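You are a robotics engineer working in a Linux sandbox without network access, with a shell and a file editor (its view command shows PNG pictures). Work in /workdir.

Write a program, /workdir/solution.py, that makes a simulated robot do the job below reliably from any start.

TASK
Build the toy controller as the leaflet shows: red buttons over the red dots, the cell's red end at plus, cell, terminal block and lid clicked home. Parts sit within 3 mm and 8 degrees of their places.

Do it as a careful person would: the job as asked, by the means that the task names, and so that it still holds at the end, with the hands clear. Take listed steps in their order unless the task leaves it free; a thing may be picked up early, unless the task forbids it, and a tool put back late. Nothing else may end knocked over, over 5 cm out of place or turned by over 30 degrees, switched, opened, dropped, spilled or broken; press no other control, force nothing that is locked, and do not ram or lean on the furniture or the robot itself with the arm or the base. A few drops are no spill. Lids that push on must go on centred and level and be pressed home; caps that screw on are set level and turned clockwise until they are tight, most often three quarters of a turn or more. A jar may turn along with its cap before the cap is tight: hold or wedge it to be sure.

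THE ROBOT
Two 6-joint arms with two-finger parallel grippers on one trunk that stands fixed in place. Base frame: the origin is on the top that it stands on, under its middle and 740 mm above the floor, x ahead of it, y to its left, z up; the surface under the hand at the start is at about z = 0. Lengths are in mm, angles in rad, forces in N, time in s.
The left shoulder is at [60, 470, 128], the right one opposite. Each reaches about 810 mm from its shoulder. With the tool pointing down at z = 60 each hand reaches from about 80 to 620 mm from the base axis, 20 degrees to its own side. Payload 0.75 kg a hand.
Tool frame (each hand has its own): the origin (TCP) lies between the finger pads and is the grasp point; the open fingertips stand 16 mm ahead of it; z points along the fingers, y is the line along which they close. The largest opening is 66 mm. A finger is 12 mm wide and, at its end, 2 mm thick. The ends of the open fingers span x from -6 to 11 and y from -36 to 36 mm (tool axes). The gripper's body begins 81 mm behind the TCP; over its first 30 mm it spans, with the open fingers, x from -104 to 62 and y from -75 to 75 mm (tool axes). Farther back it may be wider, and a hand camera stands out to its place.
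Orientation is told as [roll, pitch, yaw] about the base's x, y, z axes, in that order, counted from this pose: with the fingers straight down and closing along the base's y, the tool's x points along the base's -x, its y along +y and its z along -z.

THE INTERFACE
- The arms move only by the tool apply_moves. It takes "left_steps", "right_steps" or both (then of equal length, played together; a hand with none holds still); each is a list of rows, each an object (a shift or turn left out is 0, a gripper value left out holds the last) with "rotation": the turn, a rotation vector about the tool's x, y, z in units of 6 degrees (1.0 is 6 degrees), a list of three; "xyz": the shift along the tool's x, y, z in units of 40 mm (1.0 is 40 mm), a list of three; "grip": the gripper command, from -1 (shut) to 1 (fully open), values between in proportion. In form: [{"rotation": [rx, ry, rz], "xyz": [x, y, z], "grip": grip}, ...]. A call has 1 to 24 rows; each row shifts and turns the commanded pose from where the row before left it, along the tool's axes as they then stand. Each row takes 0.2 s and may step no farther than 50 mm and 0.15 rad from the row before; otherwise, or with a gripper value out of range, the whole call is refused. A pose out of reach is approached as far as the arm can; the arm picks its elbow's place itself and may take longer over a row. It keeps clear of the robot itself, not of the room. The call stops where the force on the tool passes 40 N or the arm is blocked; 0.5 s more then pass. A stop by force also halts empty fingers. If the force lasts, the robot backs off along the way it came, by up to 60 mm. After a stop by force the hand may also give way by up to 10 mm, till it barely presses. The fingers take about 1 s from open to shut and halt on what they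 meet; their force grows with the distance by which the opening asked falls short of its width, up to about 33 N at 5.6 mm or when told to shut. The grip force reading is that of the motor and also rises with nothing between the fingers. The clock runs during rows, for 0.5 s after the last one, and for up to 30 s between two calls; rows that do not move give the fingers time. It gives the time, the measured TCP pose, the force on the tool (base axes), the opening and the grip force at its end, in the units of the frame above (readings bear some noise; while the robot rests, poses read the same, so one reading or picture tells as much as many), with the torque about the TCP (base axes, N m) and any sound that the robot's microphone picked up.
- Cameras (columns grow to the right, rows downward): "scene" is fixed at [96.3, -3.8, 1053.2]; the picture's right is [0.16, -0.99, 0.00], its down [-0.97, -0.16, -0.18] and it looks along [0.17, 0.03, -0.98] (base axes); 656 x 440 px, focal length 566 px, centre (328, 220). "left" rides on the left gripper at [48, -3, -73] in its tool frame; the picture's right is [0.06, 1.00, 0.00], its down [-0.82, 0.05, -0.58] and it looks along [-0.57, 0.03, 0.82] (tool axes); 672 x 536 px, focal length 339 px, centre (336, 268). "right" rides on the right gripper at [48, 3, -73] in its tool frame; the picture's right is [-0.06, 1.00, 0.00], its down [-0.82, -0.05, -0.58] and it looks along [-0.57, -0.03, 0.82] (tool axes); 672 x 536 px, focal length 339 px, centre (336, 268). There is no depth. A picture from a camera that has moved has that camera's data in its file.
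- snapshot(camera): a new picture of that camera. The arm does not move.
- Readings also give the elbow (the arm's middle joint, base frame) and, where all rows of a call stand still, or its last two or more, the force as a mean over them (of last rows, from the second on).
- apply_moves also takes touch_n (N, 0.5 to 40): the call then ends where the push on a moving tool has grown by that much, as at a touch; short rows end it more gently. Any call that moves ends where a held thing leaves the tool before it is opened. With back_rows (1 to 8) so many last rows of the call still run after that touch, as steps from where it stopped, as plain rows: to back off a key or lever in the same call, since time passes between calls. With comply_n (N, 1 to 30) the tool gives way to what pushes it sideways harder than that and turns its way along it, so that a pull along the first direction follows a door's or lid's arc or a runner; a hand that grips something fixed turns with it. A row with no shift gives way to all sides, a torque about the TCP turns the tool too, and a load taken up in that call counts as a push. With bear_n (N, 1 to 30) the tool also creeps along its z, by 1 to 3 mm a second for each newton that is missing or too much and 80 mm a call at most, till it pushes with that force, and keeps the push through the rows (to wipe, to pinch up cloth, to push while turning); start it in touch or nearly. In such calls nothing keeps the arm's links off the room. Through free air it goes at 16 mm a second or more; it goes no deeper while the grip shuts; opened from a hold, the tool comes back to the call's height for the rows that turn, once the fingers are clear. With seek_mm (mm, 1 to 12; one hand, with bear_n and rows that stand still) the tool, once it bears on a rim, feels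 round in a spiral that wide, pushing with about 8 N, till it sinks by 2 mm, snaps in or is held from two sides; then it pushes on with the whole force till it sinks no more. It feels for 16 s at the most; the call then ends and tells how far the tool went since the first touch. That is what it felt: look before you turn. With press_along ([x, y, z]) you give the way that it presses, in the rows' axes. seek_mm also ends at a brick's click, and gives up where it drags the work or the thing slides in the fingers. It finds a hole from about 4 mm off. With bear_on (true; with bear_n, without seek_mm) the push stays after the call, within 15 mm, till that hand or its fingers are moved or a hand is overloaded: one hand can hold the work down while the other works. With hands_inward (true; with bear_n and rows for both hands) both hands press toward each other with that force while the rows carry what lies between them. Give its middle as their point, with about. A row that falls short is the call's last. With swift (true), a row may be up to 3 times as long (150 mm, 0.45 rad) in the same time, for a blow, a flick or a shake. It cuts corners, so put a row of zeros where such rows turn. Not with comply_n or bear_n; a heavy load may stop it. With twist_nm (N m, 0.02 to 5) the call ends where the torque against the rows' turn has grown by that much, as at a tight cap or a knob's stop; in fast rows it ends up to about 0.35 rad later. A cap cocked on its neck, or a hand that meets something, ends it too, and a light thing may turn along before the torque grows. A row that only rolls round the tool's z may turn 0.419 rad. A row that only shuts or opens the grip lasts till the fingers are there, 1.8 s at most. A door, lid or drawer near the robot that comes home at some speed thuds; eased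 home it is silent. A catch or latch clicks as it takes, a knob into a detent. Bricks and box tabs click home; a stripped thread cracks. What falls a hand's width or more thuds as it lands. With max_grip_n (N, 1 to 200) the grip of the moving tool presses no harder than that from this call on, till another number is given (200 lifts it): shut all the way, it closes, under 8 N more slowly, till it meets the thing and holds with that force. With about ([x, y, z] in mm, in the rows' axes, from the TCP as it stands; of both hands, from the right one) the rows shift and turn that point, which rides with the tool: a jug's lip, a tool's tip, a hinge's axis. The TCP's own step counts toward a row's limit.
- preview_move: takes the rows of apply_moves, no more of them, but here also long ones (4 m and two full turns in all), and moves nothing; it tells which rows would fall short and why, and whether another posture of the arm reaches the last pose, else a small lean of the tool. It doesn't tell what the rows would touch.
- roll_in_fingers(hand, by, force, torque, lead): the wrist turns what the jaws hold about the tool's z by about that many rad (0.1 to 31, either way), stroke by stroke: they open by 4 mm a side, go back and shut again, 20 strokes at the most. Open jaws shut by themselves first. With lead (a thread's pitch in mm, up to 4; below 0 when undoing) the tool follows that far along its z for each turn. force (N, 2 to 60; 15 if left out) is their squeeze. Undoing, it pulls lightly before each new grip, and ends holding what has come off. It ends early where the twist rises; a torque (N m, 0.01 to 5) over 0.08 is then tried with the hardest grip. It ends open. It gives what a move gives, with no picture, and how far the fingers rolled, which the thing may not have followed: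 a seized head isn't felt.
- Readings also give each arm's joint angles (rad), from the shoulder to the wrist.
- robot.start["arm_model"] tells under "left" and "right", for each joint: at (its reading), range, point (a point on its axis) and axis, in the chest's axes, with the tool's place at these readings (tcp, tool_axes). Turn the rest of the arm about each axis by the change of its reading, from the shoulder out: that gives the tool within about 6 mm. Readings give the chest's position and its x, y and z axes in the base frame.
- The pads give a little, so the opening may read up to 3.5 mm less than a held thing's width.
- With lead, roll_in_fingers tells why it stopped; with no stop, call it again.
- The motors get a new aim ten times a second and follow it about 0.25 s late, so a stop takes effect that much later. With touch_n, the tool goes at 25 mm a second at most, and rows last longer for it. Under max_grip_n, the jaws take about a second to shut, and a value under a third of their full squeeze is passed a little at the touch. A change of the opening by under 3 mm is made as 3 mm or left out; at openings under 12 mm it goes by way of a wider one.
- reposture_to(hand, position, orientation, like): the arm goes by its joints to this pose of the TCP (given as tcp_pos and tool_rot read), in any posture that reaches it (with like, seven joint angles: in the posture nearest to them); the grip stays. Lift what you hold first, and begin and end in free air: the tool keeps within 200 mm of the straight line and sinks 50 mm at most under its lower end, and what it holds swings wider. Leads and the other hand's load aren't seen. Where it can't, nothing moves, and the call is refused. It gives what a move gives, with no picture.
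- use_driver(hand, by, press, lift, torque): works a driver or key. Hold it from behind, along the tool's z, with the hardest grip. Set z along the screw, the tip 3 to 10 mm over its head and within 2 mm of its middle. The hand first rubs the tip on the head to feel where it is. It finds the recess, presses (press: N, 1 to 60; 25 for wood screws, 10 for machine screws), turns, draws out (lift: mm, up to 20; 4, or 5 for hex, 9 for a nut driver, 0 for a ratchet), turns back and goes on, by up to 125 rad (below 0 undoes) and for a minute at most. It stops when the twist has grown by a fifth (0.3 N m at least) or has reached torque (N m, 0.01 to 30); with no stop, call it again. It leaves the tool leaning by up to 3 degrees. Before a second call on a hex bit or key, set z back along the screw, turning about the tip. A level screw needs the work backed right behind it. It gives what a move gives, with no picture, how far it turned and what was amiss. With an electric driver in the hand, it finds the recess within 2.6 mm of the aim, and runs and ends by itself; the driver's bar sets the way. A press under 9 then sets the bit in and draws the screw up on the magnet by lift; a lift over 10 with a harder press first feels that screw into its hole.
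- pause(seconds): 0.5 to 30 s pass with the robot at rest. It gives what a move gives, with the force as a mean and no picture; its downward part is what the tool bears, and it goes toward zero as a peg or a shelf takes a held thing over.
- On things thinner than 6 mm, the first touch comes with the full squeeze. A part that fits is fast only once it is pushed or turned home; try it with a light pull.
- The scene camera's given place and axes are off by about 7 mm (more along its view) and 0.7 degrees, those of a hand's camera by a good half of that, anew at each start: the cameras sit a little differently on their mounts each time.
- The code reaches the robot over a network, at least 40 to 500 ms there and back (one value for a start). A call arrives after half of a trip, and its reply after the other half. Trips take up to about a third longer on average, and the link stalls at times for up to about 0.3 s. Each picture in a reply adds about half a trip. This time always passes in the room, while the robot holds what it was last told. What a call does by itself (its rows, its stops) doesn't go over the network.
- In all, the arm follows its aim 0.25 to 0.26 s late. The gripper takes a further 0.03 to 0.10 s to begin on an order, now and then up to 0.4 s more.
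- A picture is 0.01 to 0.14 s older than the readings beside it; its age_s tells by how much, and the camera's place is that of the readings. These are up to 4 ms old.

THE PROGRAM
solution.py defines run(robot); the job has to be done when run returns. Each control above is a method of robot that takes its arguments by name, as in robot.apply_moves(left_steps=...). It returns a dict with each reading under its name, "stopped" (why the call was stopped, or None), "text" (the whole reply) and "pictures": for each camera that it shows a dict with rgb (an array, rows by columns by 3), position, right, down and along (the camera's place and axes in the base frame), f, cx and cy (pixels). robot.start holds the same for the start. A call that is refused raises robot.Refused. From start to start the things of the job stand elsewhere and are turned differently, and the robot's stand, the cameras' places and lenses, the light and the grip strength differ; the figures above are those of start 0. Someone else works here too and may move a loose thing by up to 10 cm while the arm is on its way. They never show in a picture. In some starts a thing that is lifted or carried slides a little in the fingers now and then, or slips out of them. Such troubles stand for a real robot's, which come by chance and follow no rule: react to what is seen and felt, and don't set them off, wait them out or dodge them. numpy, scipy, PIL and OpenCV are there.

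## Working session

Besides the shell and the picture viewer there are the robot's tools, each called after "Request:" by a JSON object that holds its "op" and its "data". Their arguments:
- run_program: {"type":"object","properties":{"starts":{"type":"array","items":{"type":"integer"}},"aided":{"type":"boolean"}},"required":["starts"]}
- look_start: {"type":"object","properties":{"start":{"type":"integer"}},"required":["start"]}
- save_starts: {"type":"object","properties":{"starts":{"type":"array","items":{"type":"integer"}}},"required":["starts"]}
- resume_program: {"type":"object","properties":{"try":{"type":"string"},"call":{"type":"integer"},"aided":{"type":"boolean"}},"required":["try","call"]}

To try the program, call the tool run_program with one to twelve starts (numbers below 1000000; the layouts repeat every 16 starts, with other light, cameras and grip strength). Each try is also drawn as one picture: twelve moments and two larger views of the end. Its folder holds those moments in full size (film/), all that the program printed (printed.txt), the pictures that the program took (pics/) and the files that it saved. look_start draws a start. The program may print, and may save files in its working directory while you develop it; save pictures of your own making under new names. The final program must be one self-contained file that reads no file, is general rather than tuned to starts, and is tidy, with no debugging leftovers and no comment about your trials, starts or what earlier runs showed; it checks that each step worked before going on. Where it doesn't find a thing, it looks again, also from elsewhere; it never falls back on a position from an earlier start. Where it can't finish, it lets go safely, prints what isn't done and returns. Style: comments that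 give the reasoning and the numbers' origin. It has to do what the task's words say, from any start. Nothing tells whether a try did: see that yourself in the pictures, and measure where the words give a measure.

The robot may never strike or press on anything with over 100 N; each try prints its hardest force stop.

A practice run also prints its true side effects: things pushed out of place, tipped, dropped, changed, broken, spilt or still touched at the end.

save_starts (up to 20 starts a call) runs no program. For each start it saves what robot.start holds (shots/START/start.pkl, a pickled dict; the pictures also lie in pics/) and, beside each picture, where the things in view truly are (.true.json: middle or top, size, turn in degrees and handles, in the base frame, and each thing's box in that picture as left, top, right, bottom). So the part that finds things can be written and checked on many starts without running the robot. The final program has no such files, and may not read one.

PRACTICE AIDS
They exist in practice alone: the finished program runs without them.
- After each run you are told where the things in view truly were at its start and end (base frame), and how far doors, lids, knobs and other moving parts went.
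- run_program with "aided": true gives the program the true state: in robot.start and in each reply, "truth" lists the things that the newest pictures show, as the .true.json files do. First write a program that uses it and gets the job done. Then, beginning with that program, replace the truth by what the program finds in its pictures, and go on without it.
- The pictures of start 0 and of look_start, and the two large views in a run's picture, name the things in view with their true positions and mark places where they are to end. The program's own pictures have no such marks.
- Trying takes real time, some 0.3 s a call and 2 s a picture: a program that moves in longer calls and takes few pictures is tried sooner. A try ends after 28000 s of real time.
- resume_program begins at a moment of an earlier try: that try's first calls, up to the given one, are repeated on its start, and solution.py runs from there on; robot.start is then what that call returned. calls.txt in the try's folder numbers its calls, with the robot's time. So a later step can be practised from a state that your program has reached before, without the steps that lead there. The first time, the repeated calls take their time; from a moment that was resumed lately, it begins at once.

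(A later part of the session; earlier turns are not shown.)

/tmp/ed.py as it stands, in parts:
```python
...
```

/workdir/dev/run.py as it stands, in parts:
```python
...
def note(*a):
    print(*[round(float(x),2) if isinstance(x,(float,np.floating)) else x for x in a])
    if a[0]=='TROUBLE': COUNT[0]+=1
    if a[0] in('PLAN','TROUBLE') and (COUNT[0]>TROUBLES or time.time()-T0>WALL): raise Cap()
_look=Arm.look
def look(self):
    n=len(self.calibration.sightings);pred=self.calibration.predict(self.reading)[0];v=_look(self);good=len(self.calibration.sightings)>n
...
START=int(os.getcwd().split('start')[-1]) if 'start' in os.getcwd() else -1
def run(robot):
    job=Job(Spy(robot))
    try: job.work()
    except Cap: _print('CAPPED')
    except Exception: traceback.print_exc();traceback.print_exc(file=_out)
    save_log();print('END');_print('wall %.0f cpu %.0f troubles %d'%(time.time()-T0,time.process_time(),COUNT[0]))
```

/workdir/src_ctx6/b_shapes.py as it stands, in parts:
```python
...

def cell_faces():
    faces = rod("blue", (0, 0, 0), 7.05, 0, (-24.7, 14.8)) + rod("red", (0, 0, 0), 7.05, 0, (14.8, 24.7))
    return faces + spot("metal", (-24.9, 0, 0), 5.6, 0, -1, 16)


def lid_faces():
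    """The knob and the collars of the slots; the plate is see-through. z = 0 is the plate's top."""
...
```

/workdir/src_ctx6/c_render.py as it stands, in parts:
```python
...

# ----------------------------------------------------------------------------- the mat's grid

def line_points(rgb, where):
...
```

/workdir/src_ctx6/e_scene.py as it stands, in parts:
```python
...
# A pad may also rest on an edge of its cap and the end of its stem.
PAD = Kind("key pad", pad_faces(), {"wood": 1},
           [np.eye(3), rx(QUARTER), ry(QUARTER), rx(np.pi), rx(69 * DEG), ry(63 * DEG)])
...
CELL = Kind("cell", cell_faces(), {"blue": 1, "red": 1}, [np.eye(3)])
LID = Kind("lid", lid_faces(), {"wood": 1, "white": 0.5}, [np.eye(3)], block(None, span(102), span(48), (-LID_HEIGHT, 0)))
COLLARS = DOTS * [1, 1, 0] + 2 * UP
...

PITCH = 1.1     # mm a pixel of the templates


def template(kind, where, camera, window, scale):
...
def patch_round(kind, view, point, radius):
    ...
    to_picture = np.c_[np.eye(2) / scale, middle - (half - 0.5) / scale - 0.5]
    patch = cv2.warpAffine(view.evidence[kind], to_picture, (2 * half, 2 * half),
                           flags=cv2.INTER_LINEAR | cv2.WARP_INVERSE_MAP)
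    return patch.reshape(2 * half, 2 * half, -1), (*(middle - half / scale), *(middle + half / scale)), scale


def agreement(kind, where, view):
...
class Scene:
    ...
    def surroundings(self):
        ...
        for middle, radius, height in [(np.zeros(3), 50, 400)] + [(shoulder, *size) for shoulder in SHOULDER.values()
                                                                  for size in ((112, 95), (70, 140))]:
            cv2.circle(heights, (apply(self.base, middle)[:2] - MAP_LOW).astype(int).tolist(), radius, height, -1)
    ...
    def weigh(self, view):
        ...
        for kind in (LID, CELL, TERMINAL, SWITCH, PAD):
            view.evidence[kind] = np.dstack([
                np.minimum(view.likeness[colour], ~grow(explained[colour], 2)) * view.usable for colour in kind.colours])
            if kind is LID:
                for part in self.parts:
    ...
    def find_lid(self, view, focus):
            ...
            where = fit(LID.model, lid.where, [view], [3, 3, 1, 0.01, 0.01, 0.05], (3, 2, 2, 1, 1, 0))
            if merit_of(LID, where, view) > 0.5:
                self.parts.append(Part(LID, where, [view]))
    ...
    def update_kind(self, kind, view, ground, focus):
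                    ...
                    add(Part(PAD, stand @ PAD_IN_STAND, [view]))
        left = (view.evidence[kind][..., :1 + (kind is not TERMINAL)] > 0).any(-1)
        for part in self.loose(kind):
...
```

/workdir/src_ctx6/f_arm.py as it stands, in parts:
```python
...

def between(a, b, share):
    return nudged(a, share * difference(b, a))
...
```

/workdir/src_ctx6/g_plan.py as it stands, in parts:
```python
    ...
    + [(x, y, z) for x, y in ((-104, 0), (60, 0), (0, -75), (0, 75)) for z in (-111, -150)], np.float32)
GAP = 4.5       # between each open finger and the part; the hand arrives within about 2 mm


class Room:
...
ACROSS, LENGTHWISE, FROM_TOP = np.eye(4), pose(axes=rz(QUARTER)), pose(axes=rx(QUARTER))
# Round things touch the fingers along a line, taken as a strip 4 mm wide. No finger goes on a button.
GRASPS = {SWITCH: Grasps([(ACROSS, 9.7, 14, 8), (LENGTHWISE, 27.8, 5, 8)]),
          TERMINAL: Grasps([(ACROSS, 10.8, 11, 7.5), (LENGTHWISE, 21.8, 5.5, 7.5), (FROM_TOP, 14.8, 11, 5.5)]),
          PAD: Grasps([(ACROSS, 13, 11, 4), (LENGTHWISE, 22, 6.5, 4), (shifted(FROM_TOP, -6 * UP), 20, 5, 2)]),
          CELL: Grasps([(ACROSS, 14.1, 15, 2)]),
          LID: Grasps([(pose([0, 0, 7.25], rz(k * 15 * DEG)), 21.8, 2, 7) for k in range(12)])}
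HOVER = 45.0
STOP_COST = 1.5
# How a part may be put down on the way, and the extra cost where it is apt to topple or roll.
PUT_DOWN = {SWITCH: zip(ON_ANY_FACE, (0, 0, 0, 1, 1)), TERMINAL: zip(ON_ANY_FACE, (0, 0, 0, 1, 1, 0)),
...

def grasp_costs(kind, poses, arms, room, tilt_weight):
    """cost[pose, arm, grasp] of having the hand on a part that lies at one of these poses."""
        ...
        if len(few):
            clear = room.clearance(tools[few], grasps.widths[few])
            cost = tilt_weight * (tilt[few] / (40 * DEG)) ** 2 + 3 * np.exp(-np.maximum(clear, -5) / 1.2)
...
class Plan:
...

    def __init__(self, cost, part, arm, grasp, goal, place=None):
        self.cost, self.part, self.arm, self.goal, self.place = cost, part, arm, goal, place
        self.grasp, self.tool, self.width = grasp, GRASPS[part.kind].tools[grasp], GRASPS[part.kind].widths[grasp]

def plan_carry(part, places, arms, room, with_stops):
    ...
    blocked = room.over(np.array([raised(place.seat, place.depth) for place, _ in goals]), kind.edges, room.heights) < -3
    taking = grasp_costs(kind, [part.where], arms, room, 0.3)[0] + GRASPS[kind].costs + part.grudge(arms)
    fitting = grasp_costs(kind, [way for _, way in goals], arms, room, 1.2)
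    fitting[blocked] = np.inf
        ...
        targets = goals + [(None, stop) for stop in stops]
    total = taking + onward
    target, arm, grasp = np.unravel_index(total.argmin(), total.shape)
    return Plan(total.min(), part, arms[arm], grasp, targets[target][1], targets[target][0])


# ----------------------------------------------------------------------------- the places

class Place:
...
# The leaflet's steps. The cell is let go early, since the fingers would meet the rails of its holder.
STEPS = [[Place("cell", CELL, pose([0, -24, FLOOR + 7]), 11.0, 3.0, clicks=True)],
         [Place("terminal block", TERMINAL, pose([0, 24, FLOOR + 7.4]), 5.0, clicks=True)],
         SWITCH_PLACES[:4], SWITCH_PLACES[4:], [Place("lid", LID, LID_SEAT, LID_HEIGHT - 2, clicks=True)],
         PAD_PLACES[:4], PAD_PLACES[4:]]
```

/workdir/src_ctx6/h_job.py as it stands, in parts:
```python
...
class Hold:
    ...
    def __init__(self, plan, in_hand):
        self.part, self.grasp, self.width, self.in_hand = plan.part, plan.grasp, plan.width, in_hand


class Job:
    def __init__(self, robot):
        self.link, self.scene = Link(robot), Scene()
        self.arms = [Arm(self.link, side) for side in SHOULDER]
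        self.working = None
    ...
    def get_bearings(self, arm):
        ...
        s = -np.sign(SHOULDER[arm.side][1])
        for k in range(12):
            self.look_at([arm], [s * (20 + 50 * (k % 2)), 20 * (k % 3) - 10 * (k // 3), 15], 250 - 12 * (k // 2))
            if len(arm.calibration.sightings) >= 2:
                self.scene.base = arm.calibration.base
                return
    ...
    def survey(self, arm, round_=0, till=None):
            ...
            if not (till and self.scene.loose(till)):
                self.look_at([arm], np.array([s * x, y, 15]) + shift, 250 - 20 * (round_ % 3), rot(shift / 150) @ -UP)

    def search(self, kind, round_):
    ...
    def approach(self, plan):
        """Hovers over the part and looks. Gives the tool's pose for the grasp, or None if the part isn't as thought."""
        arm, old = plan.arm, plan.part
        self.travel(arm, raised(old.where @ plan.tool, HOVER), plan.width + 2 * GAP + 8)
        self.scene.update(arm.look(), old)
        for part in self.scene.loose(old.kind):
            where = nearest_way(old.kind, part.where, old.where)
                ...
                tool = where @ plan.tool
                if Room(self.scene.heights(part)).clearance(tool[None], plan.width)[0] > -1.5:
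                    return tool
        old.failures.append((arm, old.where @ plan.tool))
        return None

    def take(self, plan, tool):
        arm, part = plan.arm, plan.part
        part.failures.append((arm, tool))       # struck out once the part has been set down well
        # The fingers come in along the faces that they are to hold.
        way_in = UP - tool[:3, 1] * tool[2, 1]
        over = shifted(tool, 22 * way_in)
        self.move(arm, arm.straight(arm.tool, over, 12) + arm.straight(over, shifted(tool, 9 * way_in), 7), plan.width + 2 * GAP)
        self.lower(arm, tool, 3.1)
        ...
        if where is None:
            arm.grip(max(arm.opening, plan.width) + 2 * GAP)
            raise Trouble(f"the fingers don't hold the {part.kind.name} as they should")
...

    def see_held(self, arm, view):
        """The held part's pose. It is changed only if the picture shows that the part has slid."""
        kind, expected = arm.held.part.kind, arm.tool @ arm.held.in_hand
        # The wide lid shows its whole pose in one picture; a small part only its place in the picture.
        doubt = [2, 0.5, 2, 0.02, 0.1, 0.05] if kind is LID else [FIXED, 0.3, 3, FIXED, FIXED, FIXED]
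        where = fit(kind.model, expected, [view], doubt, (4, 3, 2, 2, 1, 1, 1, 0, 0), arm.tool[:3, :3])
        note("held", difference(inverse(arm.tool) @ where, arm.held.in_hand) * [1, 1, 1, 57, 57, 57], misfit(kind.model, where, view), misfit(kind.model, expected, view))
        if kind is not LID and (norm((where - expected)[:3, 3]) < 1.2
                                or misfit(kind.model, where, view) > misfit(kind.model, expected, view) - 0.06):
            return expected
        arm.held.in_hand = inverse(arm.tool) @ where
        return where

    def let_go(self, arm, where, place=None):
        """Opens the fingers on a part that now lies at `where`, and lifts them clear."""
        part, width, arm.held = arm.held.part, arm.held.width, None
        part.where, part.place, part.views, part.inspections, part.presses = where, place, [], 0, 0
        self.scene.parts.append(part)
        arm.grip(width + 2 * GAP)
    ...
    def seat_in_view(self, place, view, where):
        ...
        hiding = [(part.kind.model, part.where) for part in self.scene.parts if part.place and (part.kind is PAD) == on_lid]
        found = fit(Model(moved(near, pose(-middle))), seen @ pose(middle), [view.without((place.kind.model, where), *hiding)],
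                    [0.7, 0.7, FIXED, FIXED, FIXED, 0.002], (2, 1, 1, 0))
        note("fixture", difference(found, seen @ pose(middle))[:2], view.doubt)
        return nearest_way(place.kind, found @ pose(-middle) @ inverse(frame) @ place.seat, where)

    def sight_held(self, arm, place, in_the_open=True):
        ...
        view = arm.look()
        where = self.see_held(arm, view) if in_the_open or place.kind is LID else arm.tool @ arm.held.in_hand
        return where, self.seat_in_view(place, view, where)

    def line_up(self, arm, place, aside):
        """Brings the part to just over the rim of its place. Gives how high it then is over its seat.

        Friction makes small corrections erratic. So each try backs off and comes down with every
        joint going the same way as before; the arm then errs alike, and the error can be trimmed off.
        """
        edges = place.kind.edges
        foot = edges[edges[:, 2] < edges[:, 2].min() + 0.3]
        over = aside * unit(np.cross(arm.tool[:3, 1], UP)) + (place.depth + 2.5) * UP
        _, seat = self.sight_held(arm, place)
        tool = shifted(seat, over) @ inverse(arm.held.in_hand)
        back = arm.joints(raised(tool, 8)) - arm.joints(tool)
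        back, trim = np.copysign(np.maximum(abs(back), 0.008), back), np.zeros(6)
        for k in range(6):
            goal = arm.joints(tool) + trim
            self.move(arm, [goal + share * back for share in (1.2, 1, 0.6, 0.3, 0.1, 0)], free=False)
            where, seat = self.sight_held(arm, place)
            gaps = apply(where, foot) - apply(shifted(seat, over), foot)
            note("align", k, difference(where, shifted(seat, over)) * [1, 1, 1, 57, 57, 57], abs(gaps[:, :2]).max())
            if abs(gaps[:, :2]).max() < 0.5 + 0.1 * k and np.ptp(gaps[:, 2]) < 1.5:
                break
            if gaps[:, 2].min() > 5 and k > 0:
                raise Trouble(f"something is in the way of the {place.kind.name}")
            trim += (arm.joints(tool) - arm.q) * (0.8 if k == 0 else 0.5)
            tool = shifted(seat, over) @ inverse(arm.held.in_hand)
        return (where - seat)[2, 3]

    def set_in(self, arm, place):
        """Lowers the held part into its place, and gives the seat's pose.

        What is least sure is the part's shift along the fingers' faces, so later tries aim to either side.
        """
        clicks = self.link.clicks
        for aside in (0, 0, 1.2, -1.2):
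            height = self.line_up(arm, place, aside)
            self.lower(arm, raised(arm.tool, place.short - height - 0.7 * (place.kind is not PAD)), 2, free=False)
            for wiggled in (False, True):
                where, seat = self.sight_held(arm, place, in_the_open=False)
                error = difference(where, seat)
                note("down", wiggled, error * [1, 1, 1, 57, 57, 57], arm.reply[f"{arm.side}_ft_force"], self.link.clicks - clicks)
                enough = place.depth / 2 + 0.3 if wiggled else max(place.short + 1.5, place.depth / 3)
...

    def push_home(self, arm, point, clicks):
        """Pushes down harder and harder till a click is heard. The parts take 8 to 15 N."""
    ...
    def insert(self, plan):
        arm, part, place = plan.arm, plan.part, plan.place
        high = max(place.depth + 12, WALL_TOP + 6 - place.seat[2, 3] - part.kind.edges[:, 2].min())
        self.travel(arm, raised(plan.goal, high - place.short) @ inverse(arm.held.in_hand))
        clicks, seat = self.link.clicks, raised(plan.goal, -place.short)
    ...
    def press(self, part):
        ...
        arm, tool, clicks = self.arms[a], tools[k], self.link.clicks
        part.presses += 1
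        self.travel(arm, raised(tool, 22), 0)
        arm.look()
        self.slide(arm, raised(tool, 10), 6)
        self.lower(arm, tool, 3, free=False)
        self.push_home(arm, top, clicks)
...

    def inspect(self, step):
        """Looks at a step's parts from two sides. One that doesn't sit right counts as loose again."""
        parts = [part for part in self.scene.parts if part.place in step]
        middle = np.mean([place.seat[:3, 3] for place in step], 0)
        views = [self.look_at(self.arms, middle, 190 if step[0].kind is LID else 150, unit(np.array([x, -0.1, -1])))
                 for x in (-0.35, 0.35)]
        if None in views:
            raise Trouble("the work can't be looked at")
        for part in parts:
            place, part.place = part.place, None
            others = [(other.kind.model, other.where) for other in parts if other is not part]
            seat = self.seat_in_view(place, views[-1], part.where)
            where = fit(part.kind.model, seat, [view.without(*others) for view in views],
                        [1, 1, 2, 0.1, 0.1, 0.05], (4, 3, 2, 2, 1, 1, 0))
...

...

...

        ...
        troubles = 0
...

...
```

```bash
cd /workdir && cat > e1.py <<'EOF'
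from ed import *
# --- shapes
between_marks('src/b_shapes.py','def cell_faces():','def lid_faces','''def cell_faces():
    faces = rod("blue", (0, 0, 0), 7, 0, (-24.5, 14.1)) + rod("red", (0, 0, 0), 7, 0, (14.1, 24.1))
    return faces + rod("metal", (0, 0, 0), 2.8, 0, (24, 25.2), 10) + spot("metal", (-24.9, 0, 0), 5.4, 0, -1, 16)


''')
# --- fit about a point
sub('src/c_render.py','''# ----------------------------------------------------------------------------- the mat's grid
''','''def fit_about(faces, point, where, *arguments):
    """As fit, for a shape that turns about this point of itself."""
    return fit(Model(moved(faces, pose(-point))), where @ pose(point), *arguments) @ pose(-point)


# ----------------------------------------------------------------------------- the mat's grid
''')
# --- scene
sub('src/e_scene.py','{"wood": 1, "white": 0.5}','{"wood": 1}',
'''    patch = cv2.warpAffine(view.evidence[kind], to_picture, (2 * half, 2 * half),
                           flags=cv2.INTER_LINEAR | cv2.WARP_INVERSE_MAP)
    return patch.reshape(2 * half, 2 * half, -1), (*(middle - half / scale), *(middle + half / scale)), scale
''','''    patch = cv2.warpAffine(view.evidence[kind], to_picture, (2 * half, 2 * half),
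                           flags=cv2.INTER_LINEAR | cv2.WARP_INVERSE_MAP, borderValue=(NEUTRAL,) * 4)
    patch = patch.reshape(2 * half, 2 * half, -1).astype(np.float32) / NEUTRAL - 1
    return patch, (*(middle - half / scale), *(middle + half / scale)), scale
''',
'''PITCH = 1.1     # mm a pixel of the templates
''','''PITCH = 1.1     # mm a pixel of the templates
NEUTRAL = 127   # evidence is kept in bytes; this value speaks neither for a part nor against it
''',
'''            view.evidence[kind] = np.dstack([
                np.minimum(view.likeness[colour], ~grow(explained[colour], 2)) * view.usable for colour in kind.colours])
''','''            evidence = np.dstack([np.minimum(view.likeness[colour], ~grow(explained[colour], 2)) * view.usable
                                  for colour in kind.colours])
            view.evidence[kind] = np.round(NEUTRAL * (evidence + 1)).astype(np.uint8)
''',
'[..., :1 + (kind is not TERMINAL)] > 0)','[..., :1 + (kind is not TERMINAL)] > NEUTRAL)',
'((112, 95), (70, 140))','((118, 95), (70, 140))')
EOF
python3 e1.py && export OMP_NUM_THREADS=1 OPENBLAS_NUM_THREADS=1 && python3 t55.py 016_start7 2>&1 | tail -40; cat t30.py t20.py slib.py lib0.py
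```

```text
[]
    lid merit [ -4.9 121.6  19.4] 0.68
1 right False [ 81. -20. 256.] [201. 227.] 1
    lid merit [ -4.6 123.3  18.7] 0.08
    lid merit [  3.8 126.1  19.4] 0.72
2 right True [133.   5. 257.] [263. 269.] 1
    lid merit [  4.5 127.5  19. ] 0.72
3 right False [ 76.  24. 246.] [244. 209.] 1
4 right True [ 67. -15. 255.] [167. 257.] 1
5 right True [146. -82. 265.] [245. 416.] 1
6 right True [315. -72. 265.] [540. 478.] 1
7 right True [327.  65. 266.] [888.  54.] 1
8 right True [177.  55. 265.] [630. 150.] 1
9 right True [309. 185. 264.] [ 585. -809.] 1
10 right True [169. 193. 266.] [ 372. -274.] 1
    lid merit [  3.8 126.2  19.3] 0.74
11 right True [ 84. 188. 255.] [275.  81.] 1
12 right True [ 17. -65. 266.] [537. 286.] 1
    lid merit [  3.9 126.1  19.6] 0.71
13 left True [-55.  53. 254.] [204. 236.] 1
    lid merit [  3.7 126.   19.7] 0.73
14 left True [-70.  25. 265.] [165. 168.] 1
15 left True [-147.  -76.  267.] [ 95. 326.] 1
16 left True [-319.  -68.  265.] [-139.  257.] 1
17 left True [-331.   63.  263.] [-248. -342.] 1
18 left True [-180.   53.  265.] [ 48. -10.] 1
19 left True [-313.  183.  263.] [ 548. -752.] 1
20 left True [-174.  192.  266.] [ 487. -194.] 1
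    lid merit [  3.7 126.3  19.6] 0.69
21 left True [-87. 172. 258.] [409. 121.] 1
22 left True [-19. -66. 264.] [ 97. 247.] 1
exec(open('lib0.py').read())
class Views:
    def __init__(s,d):
        s.d='/workdir/runs/'+d+'/'
        if not os.path.exists(s.d+'light.pkl'):
            L=pickle.load(open(s.d+'log.pkl','rb'))
            for n,k,r in L: r.pop('pictures',None)
            pickle.dump(L,open(s.d+'light.pkl','wb'));os.remove(s.d+'log.pkl')
        s.L=pickle.load(open(s.d+'light.pkl','rb'));s.meta=[None]+[k for n,k,r in s.L if n=='view']
        s.files=[None]+sorted([f for f in glob.glob(s.d+'pics/*.png') if not os.path.basename(f).startswith('000')],key=lambda f:int(os.path.basename(f).split('_')[0]))
    def __len__(s): return len(s.meta)
    def __getitem__(s,i):
        kw=s.meta[i];rgb=cv2.imread(s.files[i])[...,::-1].astype(np.float32)*kw['gains']
        fingers=render(Model(finger_faces(kw['opening'],85)),inverse(kw['eye']))[0]>0
        v=View(kw['camera'],rgb,~grow(fingers,4));v.__dict__.update({k:kw[k] for k in kw if k!='camera'});v.tool=v.camera@inverse(v.eye);return v
def loadlog(d):
    V=Views(d);return V.L,V
exec(open('slib.py').read())
def sheet(parts,size=150):
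    ims=[]
    for p in parts:
        v=min(p.views,key=lambda v:norm((v.camera-p.where)[:3,3]));c=project(v.camera,p.where[:3,3]);r=int(1.5*p.kind.radius*FOCAL/apply(inverse(v.camera),p.where[:3,3])[2])
        win=(max(0,int(c[0])-r),max(0,int(c[1])-r),min(672,int(c[0])+r),min(536,int(c[1])+r));s=4
        im=outline(zoom(v.rgb,win,s,1.7 if p.kind is SWITCH else 1.1),p.kind.model,inverse(v.camera)@p.where,s,win)
        im=cv2.resize(im,(size,size),interpolation=cv2.INTER_AREA);cv2.putText(im,'%.2f %.2f %d'%(p.merit,getattr(p,'unlike',0),len(p.views)),(2,10),0,.36,(0,255,255));ims.append(im)
    return ims
def detect(k):
    V=survey(k);sc=Scene();t0=time.process_time()
    for v in V:
        if v.good and v.tag[0]=='survey': sc.update(v)
    t1=time.process_time()
    for v in V:
        if v.good and v.tag[0]=='close':
            near=[p for p in sc.parts if norm((p.where[:3,3]-v.tag[2])[:2])<20]
            sc.update(v,near[0] if near else None)
    print(k,[len(sc.loose(K)) for K in(CELL,TERMINAL,SWITCH,LID,PAD)],'%.0f+%.0fs'%(t1-t0,time.process_time()-t1),[(p.kind.name[:3],int(np.arccos(min(1,p.where[2,2]))/DEG),p.where[:3,3].round().astype(int).tolist()) for p in sc.parts if p.where[2,2]<.99],flush=True)
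    return sc
if __name__=='__main__':
    ks=[int(a) for a in sys.argv[2:]];ims=[]
    for k in ks:
        sc=detect(k);P=sorted([p for p in sc.parts if p.kind is not LID],key=lambda p:p.kind.name);row=sheet(P,100)[:19];ims+=row+[np.zeros((100,100,3),np.uint8)]*(19-len(row))
        H=sc.heights();cv2.imwrite('v/h%d.png'%k,cv2.applyColorMap(np.clip(np.sqrt(H[::-1]/270)*255,0,255).astype(np.uint8),cv2.COLORMAP_TURBO)[60:700]);0
        pickle.dump((sc.cloth_votes,sc.leaflet_feet),open('v/surr%d.pkl'%k,'wb'));pickle.dump([(p.kind.name,p.where) for p in sc.parts],open('v/scene%d.pkl'%k,'wb'))
    mont(ims,sys.argv[1],19)
exec(open('/workdir/lib0.py').read())
def survey(k):
    d=('runs/006_start%d' if k in(6,14) else 'runs/007_start%d')%k
    L=pickle.load(open('/workdir/'+d+'/log.pkl','rb'));out=[];truth=[]
    for i,(n,kw,r) in enumerate(L):
        if n=='view':
            snap=L[i-1][2];rgb=np.asarray(snap['pictures'][kw['side']]['rgb'],np.float32)*kw['gains']
            fingers=render(Model(finger_faces(kw['opening'],85)),inverse(kw['eye']))[0]>0
            v=View(kw['camera'],rgb,~grow(fingers,4));v.tag=kw['tag'];v.side=kw['side'];v.good=kw['good'];v.truth=snap.get('truth',[]);v.base=kw['base'];v.eye=kw['eye'];v.q=kw['q'];out.append(v)
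    for v in out:
        v.base=[u for u in out if u.side==v.side][-1].base
    return out
SURV=[0,1,3,4,6,7,8,9,10,11,12,13,14,15]
def show(v,g=1.3): return np.clip(v.rgb*g,0,255).astype(np.uint8)[...,::-1].copy()
import pickle,time,glob,json,sys,os
for _n in sorted(glob.glob('/workdir/src/[a-y]_*.py')): exec(compile(open(_n).read(),_n,'exec'))
from mont import mont
np.set_printoptions(suppress=True,linewidth=200,precision=2)
def outline(im,model,M,s,win,col=(0,255,0)):
    sh=render(model,M,win,s)[0];e=(sh!=np.roll(sh,1,0))|(sh!=np.roll(sh,1,1));im[e]=col;return im
def zoom(rgb,win,s,gain=None):
    c=crop(rgb,win).astype(np.float32);g=gain or 235/np.percentile(c,99)
    return cv2.resize(np.clip(c*g,0,255).astype(np.uint8)[...,::-1].copy(),None,fx=s,fy=s,interpolation=cv2.INTER_CUBIC)
def scatter(series,xl,yl,title='',size=(600,420)):
    im=np.full((size[1],size[0],3),255,np.uint8)
    P=lambda x,y:(int((x-xl[0])/(xl[1]-xl[0])*size[0]),int((yl[1]-y)/(yl[1]-yl[0])*size[1]))
    for lim,hor in((xl,0),(yl,1)):
        st=10**np.floor(np.log10((lim[1]-lim[0])/2.5));st*=2 if (lim[1]-lim[0])/st>12 else 1
        for v in np.arange(np.ceil(lim[0]/st)*st,lim[1],st):
            a,b=(P(xl[0],v),P(xl[1],v)) if hor else (P(v,yl[0]),P(v,yl[1]));cv2.line(im,a,b,(120,)*3 if abs(v)<1e-9 else (225,)*3);cv2.putText(im,'%g'%round(v,6),(a[0]+2,a[1]-3),0,.4,(0,0,0))
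    for x,y,c,m in series:
        for a,b in zip(x,y):
            if np.isfinite(a+b): cv2.circle(im,P(a,b),2,c,-1) if m=='.' else cv2.drawMarker(im,P(a,b),c,cv2.MARKER_TILTED_CROSS,7)
    cv2.putText(im,title,(60,16),0,.55,(0,0,0));return im
```

```bash
cd /workdir && cat > e2.py <<'EOF'
from ed import *
p='/workdir/src/e_scene.py';s=open(p).read();s=s.replace('merit_of(LID, where, view) > 0.5','merit_of(LID, where, view) > 0.4');open(p,'w').write(s)
sub('src/g_plan.py',
'''GAP = 4.5       # between each open finger and the part; the hand arrives within about 2 mm
''','''GAP = 4.5       # between each open finger and the part; the hand arrives within about 2 mm
TIGHT_GAP = 1.8     # for a part that lies close to something
''',
'''# Round things touch the fingers along a line, taken as a strip 4 mm wide. No finger goes on a button.
GRASPS = {SWITCH: Grasps([(ACROSS, 9.7, 14, 8), (LENGTHWISE, 27.8, 5, 8)]),
''','''# Round things touch the fingers along a line, taken as a strip 4 mm wide. No finger goes on a button.
# The cell is held near an end: if that end meets its contact, it has no lever to turn the cell in the fingers.
GRASPS = {SWITCH: Grasps([(ACROSS, 9.7, 14, 8), (LENGTHWISE, 27.8, 5, 8), (shifted(FROM_TOP, [-7, 0, 0]), 15.8, 7, 5)]),
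''',
'''          CELL: Grasps([(ACROSS, 14.1, 15, 2)]),
''','''          CELL: Grasps([(pose([x, 0, 0]), 14, 8, 2) for x in (-15, 15)]),
''',
'def grasp_costs(kind, poses, arms, room, tilt_weight):','def grasp_costs(kind, poses, arms, room, tilt_weight, gap=GAP):',
'clear = room.clearance(tools[few], grasps.widths[few])','clear = room.clearance(tools[few], grasps.widths[few], gap)',
'''    def __init__(self, cost, part, arm, grasp, goal, place=None):
        self.cost, self.part, self.arm, self.goal, self.place = cost, part, arm, goal, place
''','''    def __init__(self, cost, part, arm, grasp, gap, place, goal):
        self.cost, self.part, self.arm, self.gap, self.place, self.goal = cost, part, arm, gap, place, goal
''',
'''    taking = grasp_costs(kind, [part.where], arms, room, 0.3)[0] + GRASPS[kind].costs + part.grudge(arms)
''','''    roomy, tight = (grasp_costs(kind, [part.where], arms, room, 0.3, gap)[0] for gap in (GAP, TIGHT_GAP))
    taking = np.minimum(roomy, tight + TIGHT_COST) + GRASPS[kind].costs + part.grudge(arms)
''',
'''    total = taking + onward
    target, arm, grasp = np.unravel_index(total.argmin(), total.shape)
    return Plan(total.min(), part, arms[arm], grasp, targets[target][1], targets[target][0])
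''','''    total = taking + onward
    # A part that lies askew in the housing sits in the fingers less surely than one taken from level ground.
    total[:len(goals)] += 4 * (abs(part.where[:2, 3]) < [102, 48]).all()
    target, arm, grasp = np.unravel_index(total.argmin(), total.shape)
    gap = GAP if roomy[arm, grasp] < tight[arm, grasp] + TIGHT_COST else TIGHT_GAP
    return Plan(total.min(), part, arms[arm], grasp, gap, *targets[target])
''',
'STOP_COST = 1.5\n','STOP_COST, TIGHT_COST = 1.5, 2.5\n',
'''11.0, 3.0, clicks=True)''','''11.0, 4.5, clicks=True)''')
EOF
python3 e2.py && export OMP_NUM_THREADS=1 OPENBLAS_NUM_THREADS=1 && sed -i "s/'w' if plan.width>20 else ''/('w' if plan.width>20 else 't' if plan.width==15.8 else '')+'!'*(plan.gap<3)/" t22.py && (python3 t22.py 0 1 3 4 6 7 8 > /tmp/a.txt & python3 t22.py 14 9 10 11 12 13 15 > /tmp/b.txt; wait; cat /tmp/a.txt /tmp/b.txt)
```

```text
0 yh 22 c:L1/0=1.4 t~:L41/50w=4.5 t:L0/0=0.7 s:L1/0=0.7 s:L0/0=0.7 s:L1/0=0.7 s:L1/0=0.7 s:L1/0=0.9 s:L1/0=0.9 s:L1/0=1.3 s~:L40/50w=5.0 s:L10/10=1.2 l:L0/0w=0.8 k:R10/10w=0.7 k:R9/10=0.8 k:R20/20=1.0 k:R20/20w=1.2 k:R1/0=0.4 k:R1/0=0.5 k:R0/0w=0.5 k:R0/0w=0.6 12s
1 yh -88 c:L9/10=2.1 t~:L0/0w=6.9 t~:L40/50w=4.4 t:R0/0=0.9 s:L0/0=0.7 s:L0/0=0.8 s:L1/0=0.9 s:L10/10=1.1 s:R10/10=1.2 s:L20/20=2.2 s~:L30/30=3.9 s:R0/0=0.8 s~:L38/50=3.8 s:R0/0=0.9 l:R1/0w=0.8 k:R0/0=0.4 k:R0/0w=0.5 k:R1/0=0.5 k:R0/0=0.5 k:R0/0=0.5 k:R1/0=0.5 k:R1/0w=0.5 k:R0/0=0.7 19s
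3 yh -79 c:L12/10=2.4 t~:L51/40w=4.9 t:R10/10=1.2 s:L0/0=0.7 s:L1/0=0.8 s:L1/0=0.9 s:L10/10=1.2 s:R0/0=1.3 s:L20/20=2.2 s~:L20/20w=3.2 s:R0/0=0.8 s~:L0/0=3.4 s:R0/0=0.8 l:R0/0w=0.8 k:R0/0w=0.4 k:R0/0=0.5 k:R0/0w=0.5 k:R0/0=0.5 k:R0/0w=0.4 k:R0/0=0.4 k:R0/0=0.5 k:R0/0w=0.5 13s
4 yh 14 c:L3/0=1.6 t~:L1/0=6.4 t~:L40/50w=4.2 t:L0/0=0.8 s:L0/0=0.7 s:L0/0=0.7 s:L1/0=0.7 s:L0/0=0.8 s:R0/0=0.7 s:L0/0=1.0 s:L1/0=1.3 s~:L0/0t=7.3 s~:L40/50w=4.8 s:L10/10=1.4 l:R21/20w=1.3 k:R10/10w=0.7 k:R10/10=0.9 k:R20/20=1.1 k:R21/20w=1.3 k:R0/0=0.4 k:R0/0=0.5 k:R0/0=0.8 k:R0/0=0.9 18s
6 yh 7 c:L0/0=1.4 t~:L40/50w=4.2 t:L0/0=0.8 s:L1/0=0.7 s:L1/0=0.7 s:L0/0=0.7 s:L1/0=0.7 s:L2/0=0.9 s:L10/10=1.5 s:L26/10=2.5 s~:L11/10w=3.2 s:R0/0=0.8 l:L10/10w=1.1 k:R9/10w=0.7 k:R10/10=0.8 k:R20/20=1.1 k:R19/20w=1.2 k:R10/10=0.6 k:R40/50w=4.9 k:R40/50w=4.4 k~:R20/20=6.9 k:R50/40w=3.3 17s
7 yh -32 c:L1/0=1.5 t~:L10/10=6.8 t~:L40/50w=4.4 t:L10/10=1.0 s:L0/0=0.7 s:L0/0=0.7 s:L0/0=0.7 s:L0/0=0.8 s:L10/10=1.3 s:L20/20=2.1 s:L21/20=2.9 s~:L10/10=3.0 s:R0/0=0.8 l:R10/10w=0.9 k:R1/0w=0.5 k:R0/0=0.6 k:R10/10=0.7 k:R9/10w=0.8 k:R0/0=0.4 k:R10/10=0.6 k~:R0/0w=5.6 k:R50/40w=3.0 k~:R2/0=11.2 k~:R40/50w=8.0 k:R50/40w=3.4 24s
8 yh -79 c:L9/10=2.2 t~:L40/50w=4.5 t:R0/0=0.9 s:L0/0=0.7 s:L0/0=0.8 s:L1/0=0.9 s:L10/10=1.1 s:R10/10=1.9 s:L20/20=2.1 s~:L10/10=3.0 s:R0/0=0.8 s~:L40/50w=5.3 s:R10/10=1.2 l:R0/0w=0.7 k:R1/0w=0.5 k:R1/0=0.5 k:R0/0=0.5 k:R0/0=0.5 k:R0/0w=0.4 k:R1/0w=0.4 k:R0/0=0.5 k:R0/0=0.5 13s
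14 yh -35 c:L1/0=1.8 t~:L0/0=6.6 t~:L40/50w=4.5 t:L10/10=1.0 s:L0/0=0.7 s:L0/0=0.7 s:L1/0=0.7 s:L0/0=0.8 s:L9/10=1.4 s:L8/20=2.2 s~:L30/30=7.3 s~:L40/50=3.9 s:R0/0=0.9 s~:L0/0w=8.4 s~:L40/50w=5.0 s:R0/0=0.9 l:R10/10w=0.9 k:R0/0w=0.5 k:R0/0=0.6 k:R10/10=0.7 k:R9/10w=0.8 k:R0/0=0.4 k:R0/0=0.7 k~:R40/50w=8.5 k:R50/40w=3.2 k~:R40/40!=12.6 k:R50/40w=3.4 29s
9 yh -32 c:L2/0=1.6 t~:L40/50w=4.4 t:L10/10=1.0 s:L1/0=0.7 s:L0/0=0.7 s:L1/0=0.7 s:L1/0=0.8 s:L10/10=1.3 s:L20/20=2.2 s:L21/20=2.9 s~:L10/10=3.1 s:R0/0=0.9 l:R10/10w=0.9 k:R0/0w=0.5 k:R0/0=0.6 k:R10/10=0.6 k:R9/10w=0.8 k:R1/0=0.4 k:R1/0=0.5 k:R0/0=0.5 k:R10/10w=0.7 13s
10 yh -87 c:L9/10=2.5 t~:L1/0=6.6 t~:L40/50w=4.4 t:R0/0=0.9 s:L0/0=0.8 s:L0/0=0.8 s:L0/0=1.0 s:R0/0=1.0 s:L20/20=2.2 s~:L1/0=3.0 s:R0/0=0.8 s~:L10/10=3.0 s:R0/0=0.8 s~:L10/10=3.0 s:R0/0=0.8 l:R1/0w=0.8 k:R0/0w=0.5 k:R0/0=0.5 k:R0/0=0.5 k:R1/0=0.5 k:R1/0=0.4 k:R1/0=0.5 k:R1/0w=0.5 k:R0/0w=0.6 19s
11 yh 16 c:L2/0=1.5 t~:L0/0=6.3 t~:L40/50w=4.1 t:L0/0=0.7 s:L0/0=0.6 s:L0/0=0.7 s:L0/0=0.7 s:L1/0=0.7 s:L0/0=0.8 s:L0/0=1.0 s:L10/10=1.5 s~:L11/10w=3.3 s:R0/0=0.9 l:L10/10w=0.9 k:R9/10w=0.7 k:R10/10=0.8 k:R20/20=1.0 k:R20/20w=1.2 k:R0/0=0.4 k:R0/0w=0.5 k:R0/0w=0.5 k~:R48/40w=10.1 k:R50/40w=3.5 19s
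12 yh -84 c:L9/10=2.1 t~:L0/0=6.6 t~:L40/50w=4.3 t:R0/0=1.0 s:L0/0=0.7 s:L0/0=0.8 s:L1/0=0.9 s:L10/10=1.2 s:L20/20=2.1 s~:L10/10=3.0 s:R0/0=0.8 s~:L13/20=3.2 s:R0/0=0.8 s~:L9/10w=3.1 s:R0/0=0.9 l:R0/0w=0.7 k:R1/0w=0.4 k:R2/0w=0.5 k:R2/0w=0.5 k:R1/0=0.6 k:R0/0=0.5 k:R0/0w=0.5 k:R40/20=1.2 k~:R0/0=10.6 k~:R40/50w=7.7 k:R50/40w=3.1 23s
13 yh -37 c:L1/0=1.6 t~:L50/40w=4.4 t:L10/10=1.0 s:L0/0=0.7 s:L0/0=0.7 s:L0/0=0.7 s:L1/0=0.8 s:L10/10=1.4 s:R10/10=2.1 s:L20/20=2.3 s~:L38/50=3.9 s:R0/0=1.0 l:R11/10w=0.8 k:R0/0w=0.5 k:R0/0=0.6 k:R10/10=0.6 k:R10/10w=0.8 k:R1/0=0.4 k:R0/0w=0.5 k:R0/0=0.9 k~:R0/0=10.8 k~:R40/50w=8.0 k:R50/40w=3.4 16s
15 yh -35 c:L0/0=1.8 t~:L1/0=6.7 t~:L40/50w=4.5 t:L10/10=1.0 s:L1/0=0.7 s:L0/0=0.7 s:L1/0=0.8 s:L0/0=0.8 s:L10/10=1.3 s:L20/20=2.7 s:L20/20=3.0 s~:R20/20w=3.1 s:R0/0=0.6 l:R11/10w=0.9 k:R0/0w=0.5 k:R0/0=0.6 k:R10/10=0.7 k:R10/10w=0.8 k:R0/0=0.4 k:R0/0=0.5 k:R0/0=0.6 k:R0/0=0.7 15s
```

```bash
cd /workdir && cat > e3.py <<'EOF'
from ed import *
J='src/h_job.py'
sub(J,
'''        self.part, self.grasp, self.width, self.in_hand = plan.part, plan.grasp, plan.width, in_hand
''','''        self.part, self.grasp, self.width, self.in_hand = plan.part, plan.grasp, plan.width, in_hand

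    @property
    def pinch(self):
        """The middle of the fingers' hold, in the part's frame."""
        return apply(inverse(self.in_hand), [TIP_MIDDLE, 0, TIP - 3])
''',
'''        arm, old = plan.arm, plan.part
        self.travel(arm, raised(old.where @ plan.tool, HOVER), plan.width + 2 * GAP + 8)
''','''        arm, old = plan.arm, plan.part
        old.failures.append((arm, old.where @ plan.tool))       # struck out once the part has been set down well
        self.travel(arm, raised(old.where @ plan.tool, HOVER), plan.width + 2 * GAP + 8)
''',
'''clearance(tool[None], plan.width)[0] > -1.5:
                    return tool
        old.failures.append((arm, old.where @ plan.tool))
''','''clearance(tool[None], plan.width, plan.gap)[0] > -1.5:
                    return tool
''',
'''        part.failures.append((arm, tool))       # struck out once the part has been set down well
''','',
'''shifted(tool, 9 * way_in), 7), plan.width + 2 * GAP)''','''shifted(tool, 9 * way_in), 7), plan.width + 2 * plan.gap)''',
'''arm.grip(max(arm.opening, plan.width) + 2 * GAP)''','''arm.grip(max(arm.opening, plan.width) + 2 * plan.gap)''')
between_marks(J,'    def see_held(','    def let_go(','''    def see_held(self, arm, view):
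        """The held part's pose. It is changed only if the picture shows that the part has slid or turned."""
        kind, expected = arm.held.part.kind, arm.tool @ arm.held.in_hand
        # The wide lid shows its whole pose in one picture and the long cell its tilt; a small part
        # shows only its place in the picture.
        doubt = {LID: [2, 0.5, 2, 0.02, 0.1, 0.05],
                 CELL: [FIXED, 0.3, 2, FIXED, 0.1, FIXED]}.get(kind, [FIXED, 0.3, 3, FIXED, FIXED, FIXED])
        where = fit_about(kind.model.faces, arm.held.pinch, expected, [view], doubt, (4, 3, 2, 2, 1, 1, 1, 0, 0), arm.tool[:3, :3])
        change = difference(inverse(arm.tool) @ where, arm.held.in_hand)
        note("held", change * [1, 1, 1, 57, 57, 57], misfit(kind.model, where, view), misfit(kind.model, expected, view))
        # A part that hangs free can only slide out of the fingers, not up into them.
        if kind is not LID and (change[2] < 1.2 and norm(change[3:]) < 3 * DEG
                                or misfit(kind.model, where, view) > misfit(kind.model, expected, view) - 0.06):
            return expected
        arm.held.in_hand = inverse(arm.tool) @ where
        return where

''')
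sub(J,'''        found = fit(Model(moved(near, pose(-middle))), seen @ pose(middle), [view.without((place.kind.model, where), *hiding)],
                    [0.7, 0.7, FIXED, FIXED, FIXED, 0.002], (2, 1, 1, 0))
        note("fixture", difference(found, seen @ pose(middle))[:2], view.doubt)
        return nearest_way(place.kind, found @ pose(-middle) @ inverse(frame) @ place.seat, where)
''','''        found = fit_about(near, middle, seen, [view.without((place.kind.model, where), *hiding)],
                          [0.7, 0.7, FIXED, FIXED, FIXED, 0.002], (2, 1, 1, 0))
        note("fixture", difference(found @ pose(middle), seen @ pose(middle))[:2], view.doubt)
        return nearest_way(place.kind, found @ inverse(frame) @ place.seat, where)
''','in_the_open or place.kind is LID else','in_the_open or place.kind in (LID, CELL) else')
between_marks(J,'    def line_up(','    def push_home(','''    def line_up(self, arm, place, aside):
        """Brings the part to just over the rim of its place. Gives how high it then is over its seat.

        Friction makes small corrections erratic. So each try backs off and comes down with every
        joint going the same way as before; the arm then errs alike, and the error can be trimmed off.
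        Joints that the way down hardly turns are swung into line at the top, clear of all neighbours.
        """
        edges = place.kind.edges
        foot = edges[edges[:, 2] < edges[:, 2].min() + 0.3]
        _, seat = self.sight_held(arm, place)
        # Aiming a little toward the end that is held keeps the free end off the rim.
        over = (aside * unit(np.cross(arm.tool[:3, 1], UP)) + seat[:3, 0] * arm.held.pinch[0] / 32
                + (place.depth + 2.5) * UP)
        tool = shifted(seat, over) @ inverse(arm.held.in_hand)
        back = arm.joints(raised(tool, 16)) - arm.joints(tool)
        swing, trim = np.copysign(np.maximum(0.008 - abs(back), 0), back), np.zeros(6)
        for k in range(6):
            goal = arm.joints(tool) + trim
            self.move(arm, [arm.q + share * back for share in (0.6, 1) if k > 0]
                      + [goal + back + share * swing for share in (1, 1, 0.4, 0)]
                      + [goal + share * back for share in (0.7, 0.4, 0.2, 0.06, 0)], free=False)
            where, seat = self.sight_held(arm, place)
            gaps = apply(where, foot) - apply(shifted(seat, over), foot)
            note("align", k, difference(where, shifted(seat, over)) * [1, 1, 1, 57, 57, 57], abs(gaps[:, :2]).max())
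            if abs(gaps[:, :2]).max() < 0.5 + 0.1 * k and np.ptp(gaps[:, 2]) < 1.5:
                break
            if gaps[:, 2].min() > 5 and k > 0:
                raise Trouble(f"something is in the way of the {place.kind.name}")
            trim += (arm.joints(tool) - arm.q) * (0.8 if k == 0 else 0.5)
            tool = shifted(seat, over) @ inverse(arm.held.in_hand)
        return (where - seat)[2, 3]

    def set_in(self, arm, place):
        """Lowers the held part into its place, and gives the seat's pose.

        What is least sure is the part's shift along the fingers' faces, so later tries aim to either side.
        """
        clicks = self.link.clicks
        for aside in (0, 0, 1.2, -1.2):
            height = self.line_up(arm, place, aside)
            self.lower(arm, raised(arm.tool, place.short - height - 0.7 * (place.kind is not PAD)), 2, free=False)
            for wiggled in (False, True):
                where, seat = self.sight_held(arm, place, in_the_open=False)
                error = difference(where, seat)
                note("down", wiggled, error * [1, 1, 1, 57, 57, 57], arm.reply[f"{arm.side}_ft_force"], self.link.clicks - clicks)
                enough = max(place.short + 1.5, place.depth / 2 + 0.3 if wiggled else place.depth / 3)
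                askew = norm(error[3:]) > 5 * DEG
                if self.link.clicks > clicks or error[2] < enough and not askew:
                    return seat
                if askew:       # pressing would only wedge it
                    break
                if not wiggled:
                    arm.bear(where[:3, 3], WIGGLE)
            self.slide(arm, raised(arm.tool, place.depth + 18 - error[2]), 6)
        raise Trouble(f"the {place.kind.name} doesn't go into its place")

''')
sub(J,'''        high = max(place.depth + 12, WALL_TOP + 6 - place.seat[2, 3] - part.kind.edges[:, 2].min())
''','''        high = max(place.depth + 18, WALL_TOP + 6 - place.seat[2, 3] - part.kind.edges[:, 2].min())
''',
'''        part.presses += 1
        self.travel(arm, raised(tool, 22), 0)
        arm.look()
        self.slide(arm, raised(tool, 10), 6)
''','''        part.presses += 1
        self.travel(arm, raised(tool, 22), 0)
        arm.look()
        self.slide(arm, raised(tool, 10), 6)
''')
between_marks(J,'    def inspect(','    # ------------------------------------------------------------------------- the whole','''    def inspect(self, step):
        """Looks at a step's parts from two sides. One that doesn't sit right counts as loose again."""
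        parts = [part for part in self.scene.parts if part.place in step]
        middle = np.mean([place.seat[:3, 3] for place in step], 0)
        views = [self.look_at(self.arms, middle, 190 if step[0].kind is LID else 150, unit(np.array([x, -0.1, -1])))
                 for x in (-0.35, 0.35)]
        if None in views:
            raise Trouble("the work can't be looked at")
        for part in parts:
            place, part.place = part.place, None
            others = [(other.kind.model, other.where) for other in parts if other is not part]
            seat = self.seat_in_view(place, views[-1], part.where)
            where = fit(part.kind.model, seat, [view.without(*others) for view in views],
                        [1, 1, 2, 0.1, 0.1, 0.05], (4, 3, 2, 2, 1, 1, 0))
            self.scene.parts.remove(part)
            for view in views:
                self.scene.weigh(view)
            self.scene.parts.append(part)
            merit = np.mean([merit_of(part.kind, where, view) for view in views])
            error = difference(nearest_way(part.kind, where, seat), seat)
            note("RESULT", place.name, error * [1, 1, 1, 57, 57, 57], merit, part.clicked)
            # The task allows 3 mm and 8 degrees. A part caught on a lead-in stands 2 mm high or more;
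            # one that has yet to click may do so, as long as it lies level.
            high, askew = (4.5, 5 * DEG) if place.clicks and part.presses < 2 else (1.6, 8 * DEG)
            if merit > 0.4 and (part.clicked or norm(error[:2]) < 2.3 and -2 < error[2] < high and norm(error[3:]) < askew):
                part.place = place
                if part.kind is LID:
                    self.lid = nearest_way(LID, where, LID_SEAT)
            part.where = where
        return not self.open_places(step)

''')
between_marks(J,'    def do_step(',None,'''    def do_step(self, step):
        """Works at one step of the leaflet till it is seen to be done, or the tries are used up."""
        troubles = 0
        for attempt in range(10 * len(step) + 12):
            try:
                if troubles:
                    self.recover(troubles)
                troubles = 0
                if self.open_places(step):
                    self.advance(self.open_places(step), attempt)
                elif self.inspect(step):
                    unheard = [part for part in self.scene.parts
                               if part.place in step and part.place.clicks and not part.clicked and part.presses < 2]
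                    if not unheard:
                        return True
                    self.press(unheard[0])
            except MISHAPS as trouble:
                note("TROUBLE", trouble)
                troubles += 1
        return False

    def work(self):
        for arm in self.arms:
            arm.find_fingertips([self.link.start["pictures"][arm.side]["rgb"]])
            arm.jump(self.parking(arm))
        for arm in self.arms[::-1]:
            self.get_bearings(arm)
            self.survey(arm)
        note("found", [sum(p.kind is kind for p in self.scene.parts) for kind in (CELL, TERMINAL, SWITCH, LID, PAD)])
        for step in STEPS:
            if not self.do_step(step):
                return

    def withdraw(self):
        """Puts down what is still held and takes the hands clear of the work."""
        for troubles in range(3):
            with contextlib.suppress(*MISHAPS):
                if troubles or any(arm.held for arm in self.arms):
                    self.recover(troubles)
                return self.park()

    def undone(self):
        """The places that are empty, or whose parts haven't been heard to click."""
        done = [part.place for part in self.scene.parts if part.place and (part.clicked or not part.place.clicks)]
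        return list(dict.fromkeys(place.name for step in STEPS for place in step if place not in done))


def run(robot):
    job = Job(robot)
    try:
        job.work()
    except MISHAPS as trouble:
        print(f"Stopped: {trouble}.")
    job.withdraw()
    undone = job.undone()
    print("Not done: " + ", ".join(undone) + "." if undone else "The controller is built.")
''')
sub(J,'''        for k in range(12):
            self.look_at([arm], [s * (20 + 50 * (k % 2)), 20 * (k % 3) - 10 * (k // 3), 15], 250 - 12 * (k // 2))
''','''        for k in range(12):
            with contextlib.suppress(*MISHAPS):
                self.look_at([arm], [s * (20 + 50 * (k % 2)), 20 * (k % 3) - 10 * (k // 3), 15], 250 - 12 * (k // 2))
''','''                self.look_at([arm], np.array([s * x, y, 15]) + shift, 250 - 20 * (round_ % 3), rot(shift / 150) @ -UP)
''','''                with contextlib.suppress(*MISHAPS):     # one look less does no harm
                    self.look_at([arm], np.array([s * x, y, 15]) + shift, 250 - 20 * (round_ % 3), rot(shift / 150) @ -UP)
''')
sub('src/f_arm.py','''def between(a, b, share):''','''# A picture that makes no sense ends in one of the numerical errors, and is dealt with in the same way.
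MISHAPS = Trouble, ValueError, np.linalg.LinAlgError


def between(a, b, share):''')
sub('src/g_plan.py','''STEPS = [[''','''# A step that comes again is checked once more, after the work beside it.
STEPS = [[''','''         SWITCH_PLACES[:4], SWITCH_PLACES[4:], [Place("lid", LID, LID_SEAT, LID_HEIGHT - 2, clicks=True)],
         PAD_PLACES[:4], PAD_PLACES[4:]]''','''         SWITCH_PLACES[:4], SWITCH_PLACES[4:], SWITCH_PLACES[:4],
         [Place("lid", LID, LID_SEAT, LID_HEIGHT - 2, clicks=True)], PAD_PLACES[:4], PAD_PLACES[4:], PAD_PLACES[:4]]''')
sub('dev/run.py','''def run(robot):
    job=Job(Spy(robot))
    try: job.work()
''','''_run=run
import resource
def run(robot):
    try: _run(Spy(robot))
''',"""_print('wall %.0f cpu %.0f troubles %d'%(time.time()-T0,time.process_time(),COUNT[0]))""","""_print('wall %.0f cpu %.0f troubles %d rss %d'%(time.time()-T0,time.process_time(),COUNT[0],resource.getrusage(0).ru_maxrss//1024))""",
"""    if a[0]=='TROUBLE': COUNT[0]+=1
""","""    if a[0]=='TROUBLE':
        COUNT[0]+=1
        if not isinstance(a[1],Trouble): traceback.print_exc();traceback.print_exc(file=_out)
""")
EOF
python3 e3.py && cat > dev/short.py <<'EOF'
WALL=1200
STEPS[:]=STEPS[:1]
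EOF
python3 build.py dev/logger.py dev/run.py dev/short.py; cat show.sh
```

```text
2067 lines
#!/bin/bash
# show.sh run from to
grep -v "^   look" runs/$1/debug.txt | sed -n "$2,$3p" | sed -E 's/ +/ /g; s/\[ /[/g; s/ \]/]/g' | cut -c1-${4:-170}
```

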